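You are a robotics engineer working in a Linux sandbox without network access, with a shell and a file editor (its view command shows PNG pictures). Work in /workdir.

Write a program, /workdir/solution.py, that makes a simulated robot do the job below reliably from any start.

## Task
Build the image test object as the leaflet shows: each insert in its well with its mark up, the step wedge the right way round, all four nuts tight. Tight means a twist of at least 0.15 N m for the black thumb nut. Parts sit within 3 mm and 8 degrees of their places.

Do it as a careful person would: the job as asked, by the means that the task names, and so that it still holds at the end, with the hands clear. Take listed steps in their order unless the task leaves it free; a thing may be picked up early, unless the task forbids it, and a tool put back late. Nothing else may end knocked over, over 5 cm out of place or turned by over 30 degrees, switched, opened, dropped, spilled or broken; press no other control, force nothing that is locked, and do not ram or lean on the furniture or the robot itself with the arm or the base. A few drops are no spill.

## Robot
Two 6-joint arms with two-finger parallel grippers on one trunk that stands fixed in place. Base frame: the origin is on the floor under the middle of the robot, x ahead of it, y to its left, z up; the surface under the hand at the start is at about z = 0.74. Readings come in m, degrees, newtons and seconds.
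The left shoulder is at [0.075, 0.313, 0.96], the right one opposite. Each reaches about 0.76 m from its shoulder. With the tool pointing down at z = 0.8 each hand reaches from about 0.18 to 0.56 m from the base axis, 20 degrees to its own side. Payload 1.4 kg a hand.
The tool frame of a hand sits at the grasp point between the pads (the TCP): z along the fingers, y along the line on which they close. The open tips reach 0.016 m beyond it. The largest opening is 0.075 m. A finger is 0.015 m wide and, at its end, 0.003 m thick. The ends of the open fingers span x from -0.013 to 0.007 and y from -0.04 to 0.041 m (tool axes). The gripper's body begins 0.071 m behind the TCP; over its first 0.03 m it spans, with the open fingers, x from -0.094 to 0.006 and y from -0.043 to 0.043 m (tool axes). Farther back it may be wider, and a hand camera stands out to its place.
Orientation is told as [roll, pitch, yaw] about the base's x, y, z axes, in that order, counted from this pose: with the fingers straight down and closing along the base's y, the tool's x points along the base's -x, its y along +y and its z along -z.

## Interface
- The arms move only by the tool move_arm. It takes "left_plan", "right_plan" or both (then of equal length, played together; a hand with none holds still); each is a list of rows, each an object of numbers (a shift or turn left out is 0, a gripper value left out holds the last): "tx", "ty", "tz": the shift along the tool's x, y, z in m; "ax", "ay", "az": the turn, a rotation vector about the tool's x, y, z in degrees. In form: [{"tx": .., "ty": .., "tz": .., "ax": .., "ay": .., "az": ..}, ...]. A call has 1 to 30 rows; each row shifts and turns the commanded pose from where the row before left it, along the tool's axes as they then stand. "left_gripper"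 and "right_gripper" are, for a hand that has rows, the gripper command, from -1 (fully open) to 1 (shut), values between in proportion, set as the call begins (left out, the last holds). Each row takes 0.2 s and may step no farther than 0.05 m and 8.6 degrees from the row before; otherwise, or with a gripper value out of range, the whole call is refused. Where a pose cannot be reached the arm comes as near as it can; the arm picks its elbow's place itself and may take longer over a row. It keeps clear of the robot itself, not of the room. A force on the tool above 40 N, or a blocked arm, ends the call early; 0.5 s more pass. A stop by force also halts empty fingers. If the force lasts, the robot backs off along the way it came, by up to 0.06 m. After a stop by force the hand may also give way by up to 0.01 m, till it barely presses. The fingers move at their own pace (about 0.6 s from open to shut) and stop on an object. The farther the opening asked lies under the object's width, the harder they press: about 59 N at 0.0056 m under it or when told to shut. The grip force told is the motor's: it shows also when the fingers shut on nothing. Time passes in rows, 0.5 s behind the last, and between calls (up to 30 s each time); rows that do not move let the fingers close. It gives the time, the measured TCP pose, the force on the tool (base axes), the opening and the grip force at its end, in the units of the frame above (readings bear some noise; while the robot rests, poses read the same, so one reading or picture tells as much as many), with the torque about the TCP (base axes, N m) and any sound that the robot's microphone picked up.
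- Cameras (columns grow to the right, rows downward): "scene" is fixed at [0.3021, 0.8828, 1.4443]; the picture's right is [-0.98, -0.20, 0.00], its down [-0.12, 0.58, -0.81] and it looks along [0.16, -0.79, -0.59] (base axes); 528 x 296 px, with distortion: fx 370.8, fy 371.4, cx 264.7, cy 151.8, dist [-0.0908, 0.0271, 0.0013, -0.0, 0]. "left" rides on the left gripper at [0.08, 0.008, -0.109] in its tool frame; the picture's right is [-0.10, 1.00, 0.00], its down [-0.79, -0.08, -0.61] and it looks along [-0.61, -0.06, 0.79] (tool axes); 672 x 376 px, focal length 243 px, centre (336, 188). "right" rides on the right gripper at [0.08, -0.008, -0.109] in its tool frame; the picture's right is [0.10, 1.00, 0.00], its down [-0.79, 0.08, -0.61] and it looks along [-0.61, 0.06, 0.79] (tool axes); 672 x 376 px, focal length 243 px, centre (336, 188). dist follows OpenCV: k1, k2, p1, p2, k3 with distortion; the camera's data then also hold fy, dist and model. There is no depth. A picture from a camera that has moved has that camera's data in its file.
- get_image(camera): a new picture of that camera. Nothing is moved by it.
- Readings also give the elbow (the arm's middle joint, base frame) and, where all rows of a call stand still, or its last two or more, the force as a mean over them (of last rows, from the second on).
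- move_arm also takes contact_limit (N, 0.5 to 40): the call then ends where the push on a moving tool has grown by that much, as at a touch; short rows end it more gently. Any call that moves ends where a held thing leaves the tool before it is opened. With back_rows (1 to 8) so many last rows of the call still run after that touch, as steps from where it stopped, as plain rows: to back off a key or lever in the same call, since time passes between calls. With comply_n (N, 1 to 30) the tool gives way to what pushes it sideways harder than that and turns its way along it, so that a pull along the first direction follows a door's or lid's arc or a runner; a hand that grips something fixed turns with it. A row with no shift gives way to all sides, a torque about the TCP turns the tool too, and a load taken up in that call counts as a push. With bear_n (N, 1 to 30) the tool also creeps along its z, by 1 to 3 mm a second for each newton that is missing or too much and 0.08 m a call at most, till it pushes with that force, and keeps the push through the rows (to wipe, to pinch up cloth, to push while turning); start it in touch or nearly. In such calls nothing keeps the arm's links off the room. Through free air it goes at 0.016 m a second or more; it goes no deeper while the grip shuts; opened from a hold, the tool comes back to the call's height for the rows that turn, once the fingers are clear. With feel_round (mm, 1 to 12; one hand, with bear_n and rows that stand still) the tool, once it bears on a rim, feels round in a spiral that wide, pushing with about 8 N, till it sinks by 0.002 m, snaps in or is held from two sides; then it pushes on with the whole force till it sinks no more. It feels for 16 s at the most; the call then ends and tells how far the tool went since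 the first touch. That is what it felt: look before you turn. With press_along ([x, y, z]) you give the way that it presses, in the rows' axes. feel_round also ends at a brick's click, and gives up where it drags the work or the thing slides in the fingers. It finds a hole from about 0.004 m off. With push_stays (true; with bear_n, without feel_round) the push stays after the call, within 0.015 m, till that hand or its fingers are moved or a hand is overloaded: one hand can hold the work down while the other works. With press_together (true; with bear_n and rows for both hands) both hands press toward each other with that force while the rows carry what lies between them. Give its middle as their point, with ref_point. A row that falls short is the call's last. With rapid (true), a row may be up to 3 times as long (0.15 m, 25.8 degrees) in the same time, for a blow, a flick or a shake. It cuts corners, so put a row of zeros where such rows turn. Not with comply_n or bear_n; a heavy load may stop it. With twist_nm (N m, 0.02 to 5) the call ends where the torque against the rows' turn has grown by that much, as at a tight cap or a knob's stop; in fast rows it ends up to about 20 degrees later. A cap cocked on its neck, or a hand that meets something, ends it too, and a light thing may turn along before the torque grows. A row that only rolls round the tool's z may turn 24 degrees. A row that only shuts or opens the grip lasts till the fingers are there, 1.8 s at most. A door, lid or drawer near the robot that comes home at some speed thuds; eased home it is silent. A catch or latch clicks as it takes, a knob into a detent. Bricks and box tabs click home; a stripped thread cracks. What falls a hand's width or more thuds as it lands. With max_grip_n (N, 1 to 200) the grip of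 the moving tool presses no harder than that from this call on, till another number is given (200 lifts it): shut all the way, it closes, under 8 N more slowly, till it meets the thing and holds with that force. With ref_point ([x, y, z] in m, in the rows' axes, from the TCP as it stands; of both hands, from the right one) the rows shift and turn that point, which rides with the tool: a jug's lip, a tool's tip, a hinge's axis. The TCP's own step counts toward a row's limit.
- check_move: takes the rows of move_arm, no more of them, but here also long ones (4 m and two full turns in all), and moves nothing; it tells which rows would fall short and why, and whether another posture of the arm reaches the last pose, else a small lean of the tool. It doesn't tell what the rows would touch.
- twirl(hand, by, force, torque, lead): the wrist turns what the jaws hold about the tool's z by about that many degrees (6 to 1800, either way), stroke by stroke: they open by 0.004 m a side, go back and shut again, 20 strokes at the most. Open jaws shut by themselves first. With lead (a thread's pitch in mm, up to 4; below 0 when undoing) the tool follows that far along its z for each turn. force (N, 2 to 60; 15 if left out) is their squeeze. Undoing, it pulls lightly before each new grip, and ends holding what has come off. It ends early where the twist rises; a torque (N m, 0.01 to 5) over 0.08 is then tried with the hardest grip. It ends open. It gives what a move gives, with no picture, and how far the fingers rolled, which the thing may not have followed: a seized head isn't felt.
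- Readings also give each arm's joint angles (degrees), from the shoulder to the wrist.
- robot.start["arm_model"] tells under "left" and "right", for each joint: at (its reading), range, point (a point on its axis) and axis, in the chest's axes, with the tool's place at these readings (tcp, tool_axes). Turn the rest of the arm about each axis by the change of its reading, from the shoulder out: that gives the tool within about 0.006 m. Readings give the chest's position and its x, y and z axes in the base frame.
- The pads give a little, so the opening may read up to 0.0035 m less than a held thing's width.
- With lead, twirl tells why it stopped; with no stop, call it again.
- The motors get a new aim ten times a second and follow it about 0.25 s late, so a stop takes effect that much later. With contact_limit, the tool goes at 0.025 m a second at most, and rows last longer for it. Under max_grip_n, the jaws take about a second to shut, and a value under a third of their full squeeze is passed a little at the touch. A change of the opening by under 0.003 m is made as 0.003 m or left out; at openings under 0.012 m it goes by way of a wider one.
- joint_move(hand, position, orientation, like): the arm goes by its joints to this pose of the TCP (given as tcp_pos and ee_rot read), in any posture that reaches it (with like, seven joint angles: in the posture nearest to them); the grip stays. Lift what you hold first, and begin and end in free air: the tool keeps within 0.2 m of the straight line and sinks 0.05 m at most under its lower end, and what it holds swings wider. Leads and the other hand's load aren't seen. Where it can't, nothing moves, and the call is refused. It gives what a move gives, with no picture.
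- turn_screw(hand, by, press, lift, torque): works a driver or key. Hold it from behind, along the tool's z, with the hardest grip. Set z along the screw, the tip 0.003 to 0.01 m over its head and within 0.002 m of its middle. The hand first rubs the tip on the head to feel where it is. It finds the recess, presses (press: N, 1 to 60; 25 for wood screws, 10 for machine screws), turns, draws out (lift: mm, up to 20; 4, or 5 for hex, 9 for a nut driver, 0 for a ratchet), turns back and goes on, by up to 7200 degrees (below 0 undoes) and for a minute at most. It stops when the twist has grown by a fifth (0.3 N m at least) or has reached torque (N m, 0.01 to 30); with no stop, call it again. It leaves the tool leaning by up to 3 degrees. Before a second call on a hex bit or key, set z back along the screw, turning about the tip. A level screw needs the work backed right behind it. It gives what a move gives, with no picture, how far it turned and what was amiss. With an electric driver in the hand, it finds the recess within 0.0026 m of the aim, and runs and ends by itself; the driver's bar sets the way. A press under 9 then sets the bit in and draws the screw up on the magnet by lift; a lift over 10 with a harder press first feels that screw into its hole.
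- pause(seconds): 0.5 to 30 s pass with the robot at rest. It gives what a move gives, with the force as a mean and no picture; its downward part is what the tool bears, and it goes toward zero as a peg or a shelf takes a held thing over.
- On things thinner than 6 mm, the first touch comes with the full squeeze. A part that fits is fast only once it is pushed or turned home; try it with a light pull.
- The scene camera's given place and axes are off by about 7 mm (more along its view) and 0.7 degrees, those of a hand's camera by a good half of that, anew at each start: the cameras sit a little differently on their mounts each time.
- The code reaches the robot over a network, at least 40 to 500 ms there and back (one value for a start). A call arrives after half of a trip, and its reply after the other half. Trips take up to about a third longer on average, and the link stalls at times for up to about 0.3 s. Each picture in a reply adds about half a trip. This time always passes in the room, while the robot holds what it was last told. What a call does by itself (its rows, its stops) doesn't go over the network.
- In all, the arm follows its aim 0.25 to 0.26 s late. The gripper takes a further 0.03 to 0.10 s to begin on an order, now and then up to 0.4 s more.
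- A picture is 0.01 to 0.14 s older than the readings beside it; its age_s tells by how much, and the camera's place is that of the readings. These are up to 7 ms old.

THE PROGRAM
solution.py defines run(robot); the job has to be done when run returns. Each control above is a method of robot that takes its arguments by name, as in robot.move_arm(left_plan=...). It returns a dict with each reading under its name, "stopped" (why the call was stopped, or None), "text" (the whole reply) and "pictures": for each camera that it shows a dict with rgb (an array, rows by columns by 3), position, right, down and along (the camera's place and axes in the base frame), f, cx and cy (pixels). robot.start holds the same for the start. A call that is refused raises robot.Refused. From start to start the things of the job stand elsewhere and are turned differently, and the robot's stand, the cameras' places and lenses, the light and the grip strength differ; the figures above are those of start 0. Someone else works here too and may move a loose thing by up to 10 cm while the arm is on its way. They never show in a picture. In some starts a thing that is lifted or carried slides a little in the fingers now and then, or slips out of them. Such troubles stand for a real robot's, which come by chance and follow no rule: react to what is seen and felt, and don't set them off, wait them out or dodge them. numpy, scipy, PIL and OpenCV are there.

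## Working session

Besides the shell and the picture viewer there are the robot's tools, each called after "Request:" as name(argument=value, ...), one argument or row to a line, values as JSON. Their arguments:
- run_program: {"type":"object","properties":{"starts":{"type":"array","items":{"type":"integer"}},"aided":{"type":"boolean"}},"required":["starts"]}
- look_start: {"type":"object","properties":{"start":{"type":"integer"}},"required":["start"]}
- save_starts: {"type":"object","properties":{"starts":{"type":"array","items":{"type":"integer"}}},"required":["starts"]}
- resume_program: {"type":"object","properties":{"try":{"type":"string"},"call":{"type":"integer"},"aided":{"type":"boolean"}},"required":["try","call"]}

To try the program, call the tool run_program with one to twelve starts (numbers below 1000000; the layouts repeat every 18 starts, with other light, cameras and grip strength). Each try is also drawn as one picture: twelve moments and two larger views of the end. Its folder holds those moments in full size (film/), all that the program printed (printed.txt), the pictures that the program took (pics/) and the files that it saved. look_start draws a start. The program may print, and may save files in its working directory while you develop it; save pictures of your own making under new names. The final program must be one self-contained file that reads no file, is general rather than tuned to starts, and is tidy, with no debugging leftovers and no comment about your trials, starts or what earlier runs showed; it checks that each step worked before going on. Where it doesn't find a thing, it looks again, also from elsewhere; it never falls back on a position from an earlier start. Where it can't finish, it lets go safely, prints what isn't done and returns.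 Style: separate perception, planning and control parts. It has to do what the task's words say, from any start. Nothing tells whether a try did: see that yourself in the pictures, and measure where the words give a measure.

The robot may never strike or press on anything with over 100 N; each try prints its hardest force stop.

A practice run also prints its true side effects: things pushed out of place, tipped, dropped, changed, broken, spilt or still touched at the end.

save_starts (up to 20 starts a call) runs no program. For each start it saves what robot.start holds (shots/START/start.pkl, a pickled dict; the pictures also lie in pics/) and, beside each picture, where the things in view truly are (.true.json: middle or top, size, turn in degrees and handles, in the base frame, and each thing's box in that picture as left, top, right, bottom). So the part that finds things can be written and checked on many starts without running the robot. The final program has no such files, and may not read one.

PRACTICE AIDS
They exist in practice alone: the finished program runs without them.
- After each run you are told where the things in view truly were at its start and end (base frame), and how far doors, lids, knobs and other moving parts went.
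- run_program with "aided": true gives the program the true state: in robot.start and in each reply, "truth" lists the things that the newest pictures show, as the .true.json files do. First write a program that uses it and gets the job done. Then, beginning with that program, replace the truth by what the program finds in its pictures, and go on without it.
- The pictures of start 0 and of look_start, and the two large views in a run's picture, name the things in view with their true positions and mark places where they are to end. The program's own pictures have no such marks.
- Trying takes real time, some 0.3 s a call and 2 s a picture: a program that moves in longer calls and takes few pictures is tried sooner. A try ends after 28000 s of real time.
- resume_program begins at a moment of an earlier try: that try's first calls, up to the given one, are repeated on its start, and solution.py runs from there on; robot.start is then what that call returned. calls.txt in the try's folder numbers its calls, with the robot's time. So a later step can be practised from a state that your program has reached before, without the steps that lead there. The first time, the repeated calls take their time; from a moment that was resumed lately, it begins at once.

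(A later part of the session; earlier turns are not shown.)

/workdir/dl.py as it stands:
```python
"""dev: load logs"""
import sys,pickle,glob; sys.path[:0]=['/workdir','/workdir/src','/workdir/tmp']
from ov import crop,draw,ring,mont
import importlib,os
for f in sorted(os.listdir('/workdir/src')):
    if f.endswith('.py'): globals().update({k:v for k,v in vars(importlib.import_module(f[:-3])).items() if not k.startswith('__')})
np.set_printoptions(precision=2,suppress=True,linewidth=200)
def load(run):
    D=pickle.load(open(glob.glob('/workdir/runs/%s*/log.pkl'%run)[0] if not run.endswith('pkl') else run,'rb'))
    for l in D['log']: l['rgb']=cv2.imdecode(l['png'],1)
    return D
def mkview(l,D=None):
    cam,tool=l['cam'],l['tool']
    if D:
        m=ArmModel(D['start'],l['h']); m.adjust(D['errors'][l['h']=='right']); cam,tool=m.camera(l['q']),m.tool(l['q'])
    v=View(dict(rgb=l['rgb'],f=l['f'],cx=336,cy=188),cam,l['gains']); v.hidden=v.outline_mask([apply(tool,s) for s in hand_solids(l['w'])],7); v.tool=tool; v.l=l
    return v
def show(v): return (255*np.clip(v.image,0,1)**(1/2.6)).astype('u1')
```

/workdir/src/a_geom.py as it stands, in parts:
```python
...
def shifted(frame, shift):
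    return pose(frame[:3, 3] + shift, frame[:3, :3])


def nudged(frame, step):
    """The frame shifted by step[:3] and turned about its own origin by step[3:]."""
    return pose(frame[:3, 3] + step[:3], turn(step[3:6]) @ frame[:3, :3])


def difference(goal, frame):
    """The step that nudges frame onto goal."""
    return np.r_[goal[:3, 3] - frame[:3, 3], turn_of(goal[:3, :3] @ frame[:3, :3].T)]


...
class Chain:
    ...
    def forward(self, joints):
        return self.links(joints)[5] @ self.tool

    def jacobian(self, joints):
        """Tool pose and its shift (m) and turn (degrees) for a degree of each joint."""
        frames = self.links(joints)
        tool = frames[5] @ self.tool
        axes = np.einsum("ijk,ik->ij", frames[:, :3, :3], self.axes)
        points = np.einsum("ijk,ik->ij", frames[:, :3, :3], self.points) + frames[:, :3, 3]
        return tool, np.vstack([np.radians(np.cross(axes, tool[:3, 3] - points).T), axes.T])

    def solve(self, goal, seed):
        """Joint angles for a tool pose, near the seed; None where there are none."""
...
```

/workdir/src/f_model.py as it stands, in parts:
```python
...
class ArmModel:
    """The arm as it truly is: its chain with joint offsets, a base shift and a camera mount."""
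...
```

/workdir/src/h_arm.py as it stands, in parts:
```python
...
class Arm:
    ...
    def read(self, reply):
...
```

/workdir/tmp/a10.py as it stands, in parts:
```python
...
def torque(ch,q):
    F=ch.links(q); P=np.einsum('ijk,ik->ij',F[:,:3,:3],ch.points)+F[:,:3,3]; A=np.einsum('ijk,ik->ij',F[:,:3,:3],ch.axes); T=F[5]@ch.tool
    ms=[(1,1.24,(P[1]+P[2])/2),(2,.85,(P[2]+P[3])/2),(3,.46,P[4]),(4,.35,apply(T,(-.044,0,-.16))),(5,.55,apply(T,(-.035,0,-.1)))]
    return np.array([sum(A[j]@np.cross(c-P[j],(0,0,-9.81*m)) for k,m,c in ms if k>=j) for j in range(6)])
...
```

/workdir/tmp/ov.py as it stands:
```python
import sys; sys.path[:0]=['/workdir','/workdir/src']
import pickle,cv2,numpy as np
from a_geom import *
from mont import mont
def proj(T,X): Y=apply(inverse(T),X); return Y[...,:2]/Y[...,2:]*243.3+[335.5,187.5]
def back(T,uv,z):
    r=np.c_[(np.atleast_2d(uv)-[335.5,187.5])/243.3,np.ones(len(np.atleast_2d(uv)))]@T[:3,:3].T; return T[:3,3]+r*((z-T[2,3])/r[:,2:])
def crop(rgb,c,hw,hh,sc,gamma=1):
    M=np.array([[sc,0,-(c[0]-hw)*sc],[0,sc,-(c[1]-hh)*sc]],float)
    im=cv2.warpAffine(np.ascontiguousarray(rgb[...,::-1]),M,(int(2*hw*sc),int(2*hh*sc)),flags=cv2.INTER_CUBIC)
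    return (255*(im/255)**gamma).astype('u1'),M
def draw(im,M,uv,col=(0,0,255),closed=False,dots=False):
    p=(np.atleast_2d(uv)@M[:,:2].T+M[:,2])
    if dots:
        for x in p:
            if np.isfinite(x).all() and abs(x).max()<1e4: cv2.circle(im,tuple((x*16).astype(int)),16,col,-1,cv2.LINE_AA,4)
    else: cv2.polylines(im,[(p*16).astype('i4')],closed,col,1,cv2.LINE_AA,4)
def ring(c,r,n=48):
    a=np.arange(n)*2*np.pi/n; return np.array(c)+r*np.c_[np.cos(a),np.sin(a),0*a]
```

```bash
cd /workdir; cat > tmp/a17.py <<'E'
from dl import *
exec(open('tmp/a10.py').read().split('tot={}')[0])
def data(sets):
    rows=[]
    for f,run in sets:
        start,P,S=pickle.load(open('tmp/%s.pkl'%f,'rb'))[run]; m=ArmModel(start,'right')
        rows+=[(q,seen,dev) for h,q,seen,dev,i in S if h=='right' and not(f=='cal' and i>18)]
    return m,P,rows
for sets in ((('cal2','016_start0'),('cal3','017_start0'),('cal','015_start0')),(('cal2','016_start9'),)):
    m,P,rows=data(sets); c=m.chain; JJ=[c.jacobian(r[0]) for r in rows]; TQ=[torque(c,r[0]) for r in rows]
    def joint(x,q,T,J,t): return shifted(c.forward(q+3*x[:6]),x[6:9]*.01)
    def cart(x,q,T,J,t): return nudged(T,np.r_[J[:3]@x[:6]+x[6:9]*.01+T[:3,:3]@x[18:21]*.005,J[3:]@x[9:15]*3+x[15:18]*2])
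    def dls(x,q,T,J,t):
        Jp=J[:3]*57.3; lam=.05*np.exp(x[9]); b=3*x[:6]; e=x[10:13]*.01*57.3-(1+x[13])*Jp@b
        return shifted(c.forward(q+b+Jp.T@np.linalg.solve(Jp@Jp.T+lam**2*np.eye(3),e)),x[6:9]*.01)
    def dls3(x,q,T,J,t):
        Jp=J[:3]*57.3; lam=.05*np.exp(x[9]); b=3*x[:6]; e=x[10:13]*.01*57.3-(1+x[13])*Jp@b; A=Jp[:,:3]
        return shifted(c.forward(q+b+np.r_[A.T@np.linalg.solve(A@A.T+lam**2*np.eye(3),e),0,0,0]),x[6:9]*.01)
    def dls6(x,q,T,J,t):
        w=np.r_[[57.3]*3,[.3*np.exp(x[13])]*3]; A=J*w[:,None]; lam=.05*np.exp(x[9]); e=np.r_[x[10:13]*.01,x[14:17]*3+T[:3,:3]@x[17:20]*3]*w
        return shifted(c.forward(q+x[:6]+A.T@np.linalg.solve(A@A.T+lam**2*np.eye(6),e)),x[6:9]*.01)
    for f in (joint,cart,dls,dls3,dls6):
        def res(x,raw=False):
            mount=nudged(m.given_mount,x[:6]*m.SPREADS[9:]); r=[]
            for (q,seen,dev),(T,J),t in zip(rows,JJ,TQ):
                d=difference(f(x[6:],q,T,J,t)@mount@seen,P); r.append(d if raw else d/np.hypot(2*dev,np.array([.0006]*3+[.15]*3)))
            return np.array(r) if raw else np.r_[np.concatenate(r),x]
        r=least_squares(res,np.zeros(27)+.01,max_nfev=25); R=res(r.x,1)*np.array([1e3]*3+[1]*3); print(len(rows),f.__name__,'cost %.0f'%(2*r.cost),R.std(0),np.round(r.x[6:],2).tolist())
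E
time ./r a17
```

```text
83 joint cost 4776 [3.51 2.8  2.19 0.31 0.39 0.17] [-0.04, 0.98, -1.58, 2.44, 0.45, -0.12, 1.25, -0.3, -0.06, 0.0, 0.0, 0.0, 0.0, 0.0, 0.0, 0.0, 0.0, 0.0, 0.0, 0.0, 0.0]
83 cart cost 3767 [2.84 2.09 2.57 0.22 0.37 0.17] [-0.22, 4.24, -5.79, 9.2, 1.78, 0.18, 1.46, 0.1, 0.11, 0.09, 0.8, 0.8, 0.8, 0.4, -0.04, 0.57, -0.83, 0.06, -3.37, 1.16, -1.36]
83 dls cost 3172 [2.56 1.76 2.48 0.28 0.26 0.33] [0.02, 0.63, -1.24, 1.94, 0.42, 0.09, 1.04, -0.57, 1.26, 1.68, 1.04, 0.96, -2.28, -1.85, 0.0, 0.0, 0.0, 0.0, 0.0, 0.0, 0.0]
83 dls3 cost 3316 [2.52 2.11 2.81 0.29 0.23 0.18] [0.03, 0.4, -0.47, 0.95, 0.35, 0.19, 1.75, 0.0, 0.98, -2.17, -0.05, 0.22, -0.49, -2.9, 0.0, 0.0, 0.0, 0.0, 0.0, 0.0, 0.0]
83 dls6 cost 1359 [1.36 1.36 1.31 0.22 0.36 0.16] [-0.03, 1.11, 0.56, 4.52, 1.19, -0.12, -0.1, -0.35, -1.9, -0.44, 2.73, 0.88, 2.25, 2.73, 0.16, -0.33, 0.07, 0.05, 0.17, 0.03, 0.0]
37 joint cost 256 [0.53 0.88 0.95 0.14 0.1  0.09] [0.04, 0.13, 0.05, -0.31, 0.12, 0.62, -0.19, -0.3, -0.01, 0.0, 0.0, 0.0, 0.0, 0.0, 0.0, 0.0, 0.0, 0.0, 0.0, 0.0, 0.0]
37 cart cost 111 [0.51 0.51 0.69 0.1  0.08 0.07] [0.05, 0.79, -0.1, -0.09, -0.39, 0.05, 0.05, -0.23, 0.02, 0.08, 0.0, 0.0, 0.0, -0.12, 0.72, -0.25, -0.46, 0.06, -0.76, 0.35, 0.17]
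37 dls cost 157 [0.56 0.56 0.75 0.14 0.11 0.11] [0.37, 0.37, 0.59, -0.74, 0.04, 0.45, -0.27, -0.07, 0.31, 1.16, 0.45, -0.32, -0.26, -0.29, 0.0, 0.0, 0.0, 0.0, 0.0, 0.0, 0.0]
37 dls3 cost 159 [0.61 0.53 0.74 0.12 0.1  0.12] [0.5, 1.05, 0.56, -0.75, 0.18, 0.31, -0.19, 0.04, 0.33, 0.09, 0.29, -0.32, -0.21, -0.18, 0.0, 0.0, 0.0, 0.0, 0.0, 0.0, 0.0]
37 dls6 cost 95 [0.46 0.57 0.44 0.09 0.09 0.07] [-0.66, 0.65, 0.13, -0.53, -0.37, 1.16, -0.08, -0.56, -0.13, 1.32, -0.52, 1.01, 0.2, 1.24, -0.16, -0.4, 0.38, 0.01, 0.03, 0.32, 0.0]
real	0m15.499s
user	0m22.517s
sys	0m0.046s
```

```bash
cd /workdir; ls; wc -l src/*.py; ls tmp | head -100
```

```text
__pycache__
core0.py
dev.py
devlog.py
dl.py
kin.py
mont.py
pics
r
runs
shots
show.py
solution.py
src
start0
tmp
vis.py
  144 src/a_geom.py
  198 src/b_edges.py
   67 src/c_plate.py
  239 src/d_parts.py
  107 src/f_model.py
  113 src/h_arm.py
  868 total
__pycache__
a1.py
a10.py
a11.py
a12.py
a13.py
a14.py
a15.py
a16.py
a17.py
a2.py
a3.py
a4.py
a5.py
a6.py
a7.py
a8.py
a9.py
an.py
an2.py
an3.py
ba.py
cal.pkl
cal2.pkl
cal3.pkl
fit1.py
fit3.pkl
m.png
m2.png
ov.py
rect.py
s0_left.png
s0_right.png
s0_scene.png
scenes_a.png
scenes_b.png
search.py
survey_exp.py
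t1.py
t2.py
t3.py
t4.py
t5.py
t6.py
t7.py
t8.py
tips.py
views.pkl
```

```bash
cd /workdir; cat src/a_geom.py src/b_edges.py src/c_plate.py
```

```text
import itertools
import math

import cv2
import numpy as np
from scipy.optimize import least_squares

# ----------------------------------------------------------------------------
# Geometry and kinematics (metres, degrees, 4x4 poses)
# ----------------------------------------------------------------------------

UP = np.array([0.0, 0.0, 1.0])
TOOL_DOWN = np.diag([-1.0, 1.0, -1.0])
JOINTS = [0, 1, 3, 4, 5, 6]


def turn(vector):
    """Rotation matrix of a rotation vector in degrees."""
    return cv2.Rodrigues(np.radians(np.asarray(vector, float)))[0]


def turn_of(matrix):
    """Rotation vector, in degrees, of a rotation matrix."""
    skew = 0.5 * np.array([matrix[2, 1] - matrix[1, 2], matrix[0, 2] - matrix[2, 0],
                           matrix[1, 0] - matrix[0, 1]])
    sine, cosine = np.linalg.norm(skew), 0.5 * (np.trace(matrix) - 1)
    if cosine < -0.9:
        return np.degrees(cv2.Rodrigues(np.ascontiguousarray(matrix))[0].ravel())
    return np.degrees(skew * (math.atan2(sine, cosine) / sine if sine > 1e-9 else 1.0))


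def pose(position=(0, 0, 0), rotation=None):
    out = np.eye(4)
    out[:3, 3] = position
    if rotation is not None:
        out[:3, :3] = rotation
    return out


def flat_pose(x, y, z, yaw):
    return pose((x, y, z), turn((0, 0, yaw)))


def tool_pose(position, yaw=0.0, tilt=0.0):
    """Fingers down, camera looking along yaw, finger tips swung forward by tilt."""
    return pose(position, turn((0, 0, yaw)) @ turn((0, -tilt, 0)) @ TOOL_DOWN)


def inverse(frame):
    return pose(-frame[:3, :3].T @ frame[:3, 3], frame[:3, :3].T)


def apply(frame, points):
    return np.asarray(points, float) @ frame[:3, :3].T + frame[:3, 3]


def shifted(frame, shift):
    return pose(frame[:3, 3] + shift, frame[:3, :3])


def nudged(frame, step):
    """The frame shifted by step[:3] and turned about its own origin by step[3:]."""
    return pose(frame[:3, 3] + step[:3], turn(step[3:6]) @ frame[:3, :3])


def difference(goal, frame):
    """The step that nudges frame onto goal."""
    return np.r_[goal[:3, 3] - frame[:3, 3], turn_of(goal[:3, :3] @ frame[:3, :3].T)]


def yaw_of(frame):
    return math.degrees(math.atan2(frame[1, 0], frame[0, 0]))


def bearing(vector):
    return math.degrees(math.atan2(vector[1], vector[0]))


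def heading(yaw):
    return np.array([math.cos(math.radians(yaw)), math.sin(math.radians(yaw)), 0.0])


def wrap(angle, period=360.0):
    return (angle + period / 2) % period - period / 2


def unit(vector):
    return vector / np.maximum(np.linalg.norm(vector, axis=-1, keepdims=True), 1e-12)


def orthonormal(matrix):
    left, _, right = np.linalg.svd(matrix)
    return left @ right


class Chain:
    """The arm as its motors read it."""

    def __init__(self, start, hand):
        model = start["arm_model"][hand]
        chest = pose(start["chest position"], orthonormal(np.array(start["chest axes"]).T))
        self.zero = np.array(model["at"])[JOINTS]
        self.limits = np.array(model["range"])[JOINTS]
        self.points = apply(chest, np.array(model["point"])[JOINTS])
        self.axes = unit(np.array(model["axis"])[JOINTS]) @ chest[:3, :3].T
        self.tool = chest @ pose(model["tcp"], orthonormal(np.array(model["tool_axes"]).T))
        self.twists = np.zeros((6, 4, 4))
        for twist, axis, point in zip(self.twists, self.axes, self.points):
            twist[:3, :3] = np.cross(np.eye(3), axis)
            twist[:3, 3] = np.cross(point, axis)
        self.twists2 = self.twists @ self.twists

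    def links(self, joints):
        angles = np.radians(joints - self.zero)[:, None, None]
        frames = np.eye(4) + np.sin(angles) * self.twists + (1 - np.cos(angles)) * self.twists2
        for i in range(1, 6):
            frames[i] = frames[i - 1] @ frames[i]
        return frames

    def forward(self, joints):
        return self.links(joints)[5] @ self.tool

    def jacobian(self, joints):
        """Tool pose and its shift (m) and turn (degrees) for a degree of each joint."""
        frames = self.links(joints)
        tool = frames[5] @ self.tool
        axes = np.einsum("ijk,ik->ij", frames[:, :3, :3], self.axes)
        points = np.einsum("ijk,ik->ij", frames[:, :3, :3], self.points) + frames[:, :3, 3]
        return tool, np.vstack([np.radians(np.cross(axes, tool[:3, 3] - points).T), axes.T])

    def solve(self, goal, seed):
        """Joint angles for a tool pose, near the seed; None where there are none."""
        weights = np.array([200.0, 200, 200, 1, 1, 1])
        joints = np.array(seed, float)
        for _ in range(40):
            tool, jacobian = self.jacobian(joints)
            error = difference(goal, tool) * weights
            if np.abs(error).max() < 1e-3:
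                return joints
            jacobian = jacobian * weights[:, None]
            step = np.linalg.solve(jacobian.T @ jacobian + 1e-4 * np.eye(6), jacobian.T @ error)
            joints += step * min(1.0, 20 / np.abs(step).max())
            joints[2] = max(joints[2], 15.0)
        return None
from a_geom import *
# ----------------------------------------------------------------------------
# Perception: pictures, and fitting known shapes to their edges
# ----------------------------------------------------------------------------

GAMMA = 2.6


class View:
    """A picture in linear light, with the pose of its camera."""

    def __init__(self, picture, camera, gains=(1, 1, 1)):
        linear = (picture["rgb"].astype(np.float32) / 255) ** GAMMA * np.float32(gains)
        self.image = cv2.GaussianBlur(linear, (0, 0), 0.7)
        self.camera = camera
        self.focal = picture["f"]
        self.centre = np.array([picture["cx"], picture["cy"]]) - 0.5
        self.hidden = np.zeros(linear.shape[:2], np.uint8)

    @property
    def eye(self):
        return self.camera[:3, 3]

    def project(self, points):
        local = (points - self.eye) @ self.camera[:3, :3]
        return local[..., :2] / np.maximum(local[..., 2:], 1e-3) * self.focal + self.centre

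    def rays(self, pixels):
        flat = (np.asarray(pixels, float) - self.centre) / self.focal
        return np.concatenate([flat, np.ones(flat.shape[:-1] + (1,))], -1) @ self.camera[:3, :3].T

    def on_level(self, pixels, height):
        rays = self.rays(pixels)
        return self.eye + rays * ((height - self.eye[2]) / np.minimum(rays[..., 2:], -1e-3))

    def outline_mask(self, solids, margin=0):
        """Pixels covered by convex solids, each given by its corners."""
        mask = np.zeros_like(self.hidden)
        for corners in solids:
            corners = corners[(corners - self.eye) @ self.camera[:3, 2] > 0.02]
            if len(corners) > 2:
                hull = cv2.convexHull(np.round(self.project(corners)).astype(np.int32))
                cv2.fillConvexPoly(mask, hull, 1)
        return cv2.dilate(mask, np.ones((2 * margin + 1,) * 2, np.uint8))

    def from_above(self, grid):
        """Colours at a grid of points; not a number where they are out of sight."""
        pixels = self.project(grid)
        colours = sample(self.image, pixels)
        colours[sample(self.hidden, pixels, 1) > 0] = np.nan
        return colours


def level_grid(centre, half, cell, height):
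    steps = np.arange(-round(half / cell), round(half / cell) + 1) * cell
    x, y = np.meshgrid(steps + centre[0], steps + centre[1])
    return np.dstack([x, y, np.full_like(x, height)])


def sample(image, pixels, outside=np.nan):
    grid = pixels.reshape(-1, pixels.shape[-2], 2).astype(np.float32)
    values = cv2.remap(image, grid, None, cv2.INTER_LINEAR, borderMode=cv2.BORDER_CONSTANT,
                       borderValue=(outside,) * 4)
    return values.reshape(pixels.shape[:-1] + image.shape[2:])


def edges(points, along, outward, colour):
    """Rows of edge points: place, direction, outward side, and the colour that drops outward.

    A colour of zeros stands for a change of any kind.
    """
    return np.hstack(np.broadcast_arrays(np.atleast_2d(points), along, outward, colour))


def spokes(count):
    angles = (np.arange(count) + 0.5) * 2 * math.pi / count
    return np.c_[np.cos(angles), np.sin(angles), np.zeros(count)]


def circle_edges(centre, radius, colour, count=32):
    out = spokes(count)
    return edges(np.array(centre) + radius * out, np.cross(UP, out), out, colour)


def line_edges(start, end, outward, colour, spacing=0.003):
    start, end = np.array(start, float), np.array(end, float)
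    count = max(1, round(np.linalg.norm(end - start) / spacing))
    steps = (np.arange(count)[:, None] + 0.5) / count
    return edges(start + steps * (end - start), unit(end - start), outward, colour)


def rectangle_edges(centre, half_x, half_y, colour, spacing=0.004):
    rows = []
    for sign in (1, -1):
        for out, along in (((sign * half_x, 0, 0), (0, half_y - 0.002, 0)),
                           ((0, sign * half_y, 0), (half_x - 0.002, 0, 0))):
            middle = np.add(centre, out)
            rows.append(line_edges(middle - along, middle + along, unit(np.array(out)), colour,
                                   spacing))
    return np.vstack(rows)


def cylinder_edges(eye, radius, bottom, top, colour, centre=(0, 0), count=40):
    """The outline of an upright cylinder as seen from eye."""
    centre = np.array([centre[0], centre[1], 0.0])
    toward = (eye - centre) * (1, 1, 0)
    distance = max(np.linalg.norm(toward), 1e-6)
    facing = spokes(count) @ toward > radius
    lower = circle_edges(centre + bottom * UP, radius, colour, count)
    upper = circle_edges(centre + top * UP, radius, colour, count)
    rows = [lower[facing] if eye[2] > bottom else lower[~facing],
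            upper[~facing] if eye[2] > top else upper[facing]]
    if distance > 1.2 * radius:
        for sign in (1, -1):
            out = heading(bearing(toward) + sign * math.degrees(math.acos(radius / distance)))
            side = centre + radius * out
            rows.append(line_edges(side + bottom * UP, side + top * UP, out, colour, 0.002))
    return np.vstack(rows)


class EdgeMatch:
    """Where the edges of a shape at a given pose are found in one view."""

    def __init__(self, view, shape, frame, reach, hidden=None):
        rows = shape(apply(inverse(frame), view.eye))
        points = apply(frame, rows[:, :3])
        pixels = view.project(points)
        hidden = view.hidden if hidden is None else hidden
        keep = sample(hidden, pixels[None], 1)[0] == 0
        keep &= (points - view.eye) @ view.camera[:3, 2] > 0.03
        self.view, self.share = view, keep.mean()
        rows, points, pixels = rows[keep], points[keep], pixels[keep]
        self.local, self.normals, self.found = rows[:, :3], pixels, pixels
        self.strength = np.zeros(len(rows))
        if not len(rows):
            return
        along = view.project(points + 1e-4 * rows[:, 3:6] @ frame[:3, :3].T) - pixels
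        out = view.project(points + 1e-4 * rows[:, 6:9] @ frame[:3, :3].T) - pixels
        normals = unit(along[:, ::-1] * (1, -1))
        normals *= np.where((normals * out).sum(1) < 0, -1, 1)[:, None]
        offsets = np.arange(-reach - 1, reach + 1.01, 0.5)
        profiles = sample(view.image, pixels[:, None] + offsets[:, None] * normals[:, None])
        drops = np.nan_to_num(profiles[:, :-2] - profiles[:, 2:])
        colours = rows[:, 9:12]
        drops = np.where(colours.any(1)[:, None], np.einsum("nsc,nc->ns", drops, colours),
                         np.linalg.norm(drops, axis=2) / math.sqrt(3))
        offsets = offsets[1:-1]
        best = 1 + np.argmax((drops * np.exp(-0.5 * (offsets / reach) ** 2))[:, 1:-1], 1)
        index = np.arange(len(rows))
        before, peak, after = (drops[index, best + k] for k in (-1, 0, 1))
        bend = np.minimum(before - 2 * peak + after, -1e-9)
        shift = offsets[best] + np.clip(0.25 * (before - after) / bend, -0.5, 0.5)
        level = np.nan_to_num(profiles[index, best + 1].mean(1), nan=1.0)
        valid = (peak >= before) & (peak >= after) & np.isfinite(profiles).all((1, 2))
        self.strength = np.where(valid, peak / (level + 0.01), 0)
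        self.normals, self.found = normals, pixels + shift[:, None] * normals

    def misses(self, frame):
        """Distances in pixels from the found edges, and their slopes for a nudge of the frame."""
        view = self.view
        points = apply(frame, self.local)
        local = (points - view.eye) @ view.camera[:3, :3]
        flat = local[:, :2] / local[:, 2:]
        misses = ((flat * view.focal + view.centre - self.found) * self.normals).sum(1)
        slope = np.c_[self.normals, -(self.normals * flat).sum(1)] * view.focal / local[:, 2:]
        slope = slope @ view.camera[:3, :3].T
        return misses, np.c_[slope, np.radians(np.cross(points - frame[:3, 3], slope))]


class Fit:
    """The pose of a shape that best explains its edges in some views.

    spread holds the standard deviations of the guess (three shifts, three turns), in the axes
    of `axes`. support counts the edge points that agree with the result, and quality is their
    share of all that should show.
    """

    def __init__(self, views, shape, guess, spread, reaches=(6, 4, 2.5, 2), start=None,
                 hidden=None, axes=np.eye(3), faint=0.04):
        basis = np.kron(np.eye(2), axes)
        prior = basis @ np.diag(1 / np.square(spread)) @ basis.T
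        self.pose = guess if start is None else start
        masks = hidden or [None] * len(views)
        for reach in reaches:
            matches = [EdgeMatch(view, shape, self.pose, reach, mask)
                       for view, mask in zip(views, masks)]
            trust = np.clip(np.concatenate([m.strength for m in matches]) / faint - 0.5, 0, 1)
            for scale in (0.5 * reach, 0.3 * reach, 0.2 * reach, 0.2 * reach):
                misses, slopes = map(np.concatenate, zip(*(m.misses(self.pose) for m in matches)))
                weights = trust / (1 + (misses / scale) ** 2) / (0.3 + 0.1 * reach) ** 2
                self.information = slopes.T @ (slopes * weights[:, None]) + prior
                pull = prior @ difference(guess, self.pose) - slopes.T @ (weights * misses)
                self.pose = nudged(self.pose, np.linalg.solve(self.information, pull))
        self.matches, self.misses = matches, misses
        self.agree = trust * (np.abs(misses) < 0.8)
        self.support = self.agree.sum()
        self.quality = self.support / max(len(misses), 1)
        self.deviation = np.sqrt(np.diag(np.linalg.inv(self.information)))
from b_edges import *
TABLE = 0.74
PLATE_TOP = 0.76
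PLATE_HALF = np.array([0.1, 0.0675])
WELL_RADIUS, WELL_DEPTH = 0.0115, 0.01
WELLS = [(-0.016 + 0.038 * column, 0.038 * row) for column in (-1, 0, 1) for row in (-1, 0, 1)]
SLOT, SLOT_HALF = (0.05925, 0.0), (0.00875, 0.03675)
STUDS = [(x, y) for x in (-0.086, 0.086) for y in (-0.054, 0.054)]
STUD_RADIUS, STUD_HEIGHT = 0.003, 0.031
TABLE_COLOUR = np.array([0.72, 1.3, 0.98])
WORK_CENTRE = np.array([0.42, 0.0, TABLE])
PINK = (1, -0.3, 0)
ANY = (0, 0, 0)


def colour_gains(view):
    """White balance that gives the bare table its usual colour."""
    colours = view.from_above(level_grid(WORK_CENTRE - (0.08, 0, 0), 0.2, 0.005, TABLE))
    colours = colours[np.isfinite(colours).all(2)] + 1e-3
    shares = colours / colours.mean(1, keepdims=True)
    greenness = shares[:, 1] - shares[:, 0]
    return TABLE_COLOUR / np.median(shares[greenness >= np.percentile(greenness, 60)], 0)


def plate_shape(filled=()):
    """Edges of the plate's face; filled lists the wells that hold an insert."""
    holes = [circle_edges((*well, 0), WELL_RADIUS, ANY if well in filled else PINK, 24)
             for well in WELLS]
    holes = np.vstack(holes + [rectangle_edges((*SLOT, 0), *SLOT_HALF, PINK)])
    holes[:, 6:9] *= -1
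    rows = np.vstack([holes, rectangle_edges((0, 0, 0), *PLATE_HALF, PINK)])
    return lambda eye: rows


def plate_template(cell, yaw, scale):
    x, y, _ = np.moveaxis(level_grid((0, 0), 0.135, cell, 0) @ turn((0, 0, yaw)) / scale, 2, 0)
    beyond = np.maximum(np.abs(x) - PLATE_HALF[0], np.abs(y) - PLATE_HALF[1])
    template = np.select([beyond < 0, beyond < 0.014], [1.0, -1.0])
    for well in WELLS:
        template[np.hypot(x - well[0], y - well[1]) < WELL_RADIUS] = -2
    template[(np.abs(x - SLOT[0]) < SLOT_HALF[0]) & (np.abs(y) < SLOT_HALF[1])] = -2
    return np.float32(template / scale)


def plate_guesses(view, centre, distance, yaws):
    """The likeliest poses of the plate within some distance of centre, best first."""
    cell = 0.003
    grid = level_grid(centre, distance + 0.135, cell, PLATE_TOP)
    colours = view.from_above(grid)
    red, green = colours[..., 0], colours[..., 1]
    pink = np.nan_to_num(np.tanh(((red - green) / (red + green + 0.01) - 0.1) / 0.06))
    found = []
    for yaw in yaws:
        for scale in (0.9, 1.0, 1.1):
            template = plate_template(cell, yaw, scale)
            _, score, _, (column, row) = cv2.minMaxLoc(cv2.matchTemplate(pink, template, cv2.TM_CCORR))
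            middle = grid[row + len(template) // 2, column + len(template) // 2]
            found.append((score, flat_pose(*(view.eye + (middle - view.eye) / scale), yaw)))
    return [guess for _, guess in sorted(found, key=lambda entry: -entry[0])[:4]]


def find_plate(view, centre, distance, yaws=range(0, 360, 6)):
    """The plate's fit in a view whose camera is known only roughly; None if it does not show."""
    fits = [Fit([view], plate_shape(), guess, [0.02] * 3 + [5] * 3, (9, 7, 5, 4, 3, 2.5, 2, 2))
            for guess in plate_guesses(view, centre, distance, yaws)]
    best = max(fits, key=lambda fit: fit.support)
    return best if best.support > 130 and best.quality > 0.6 else None
```

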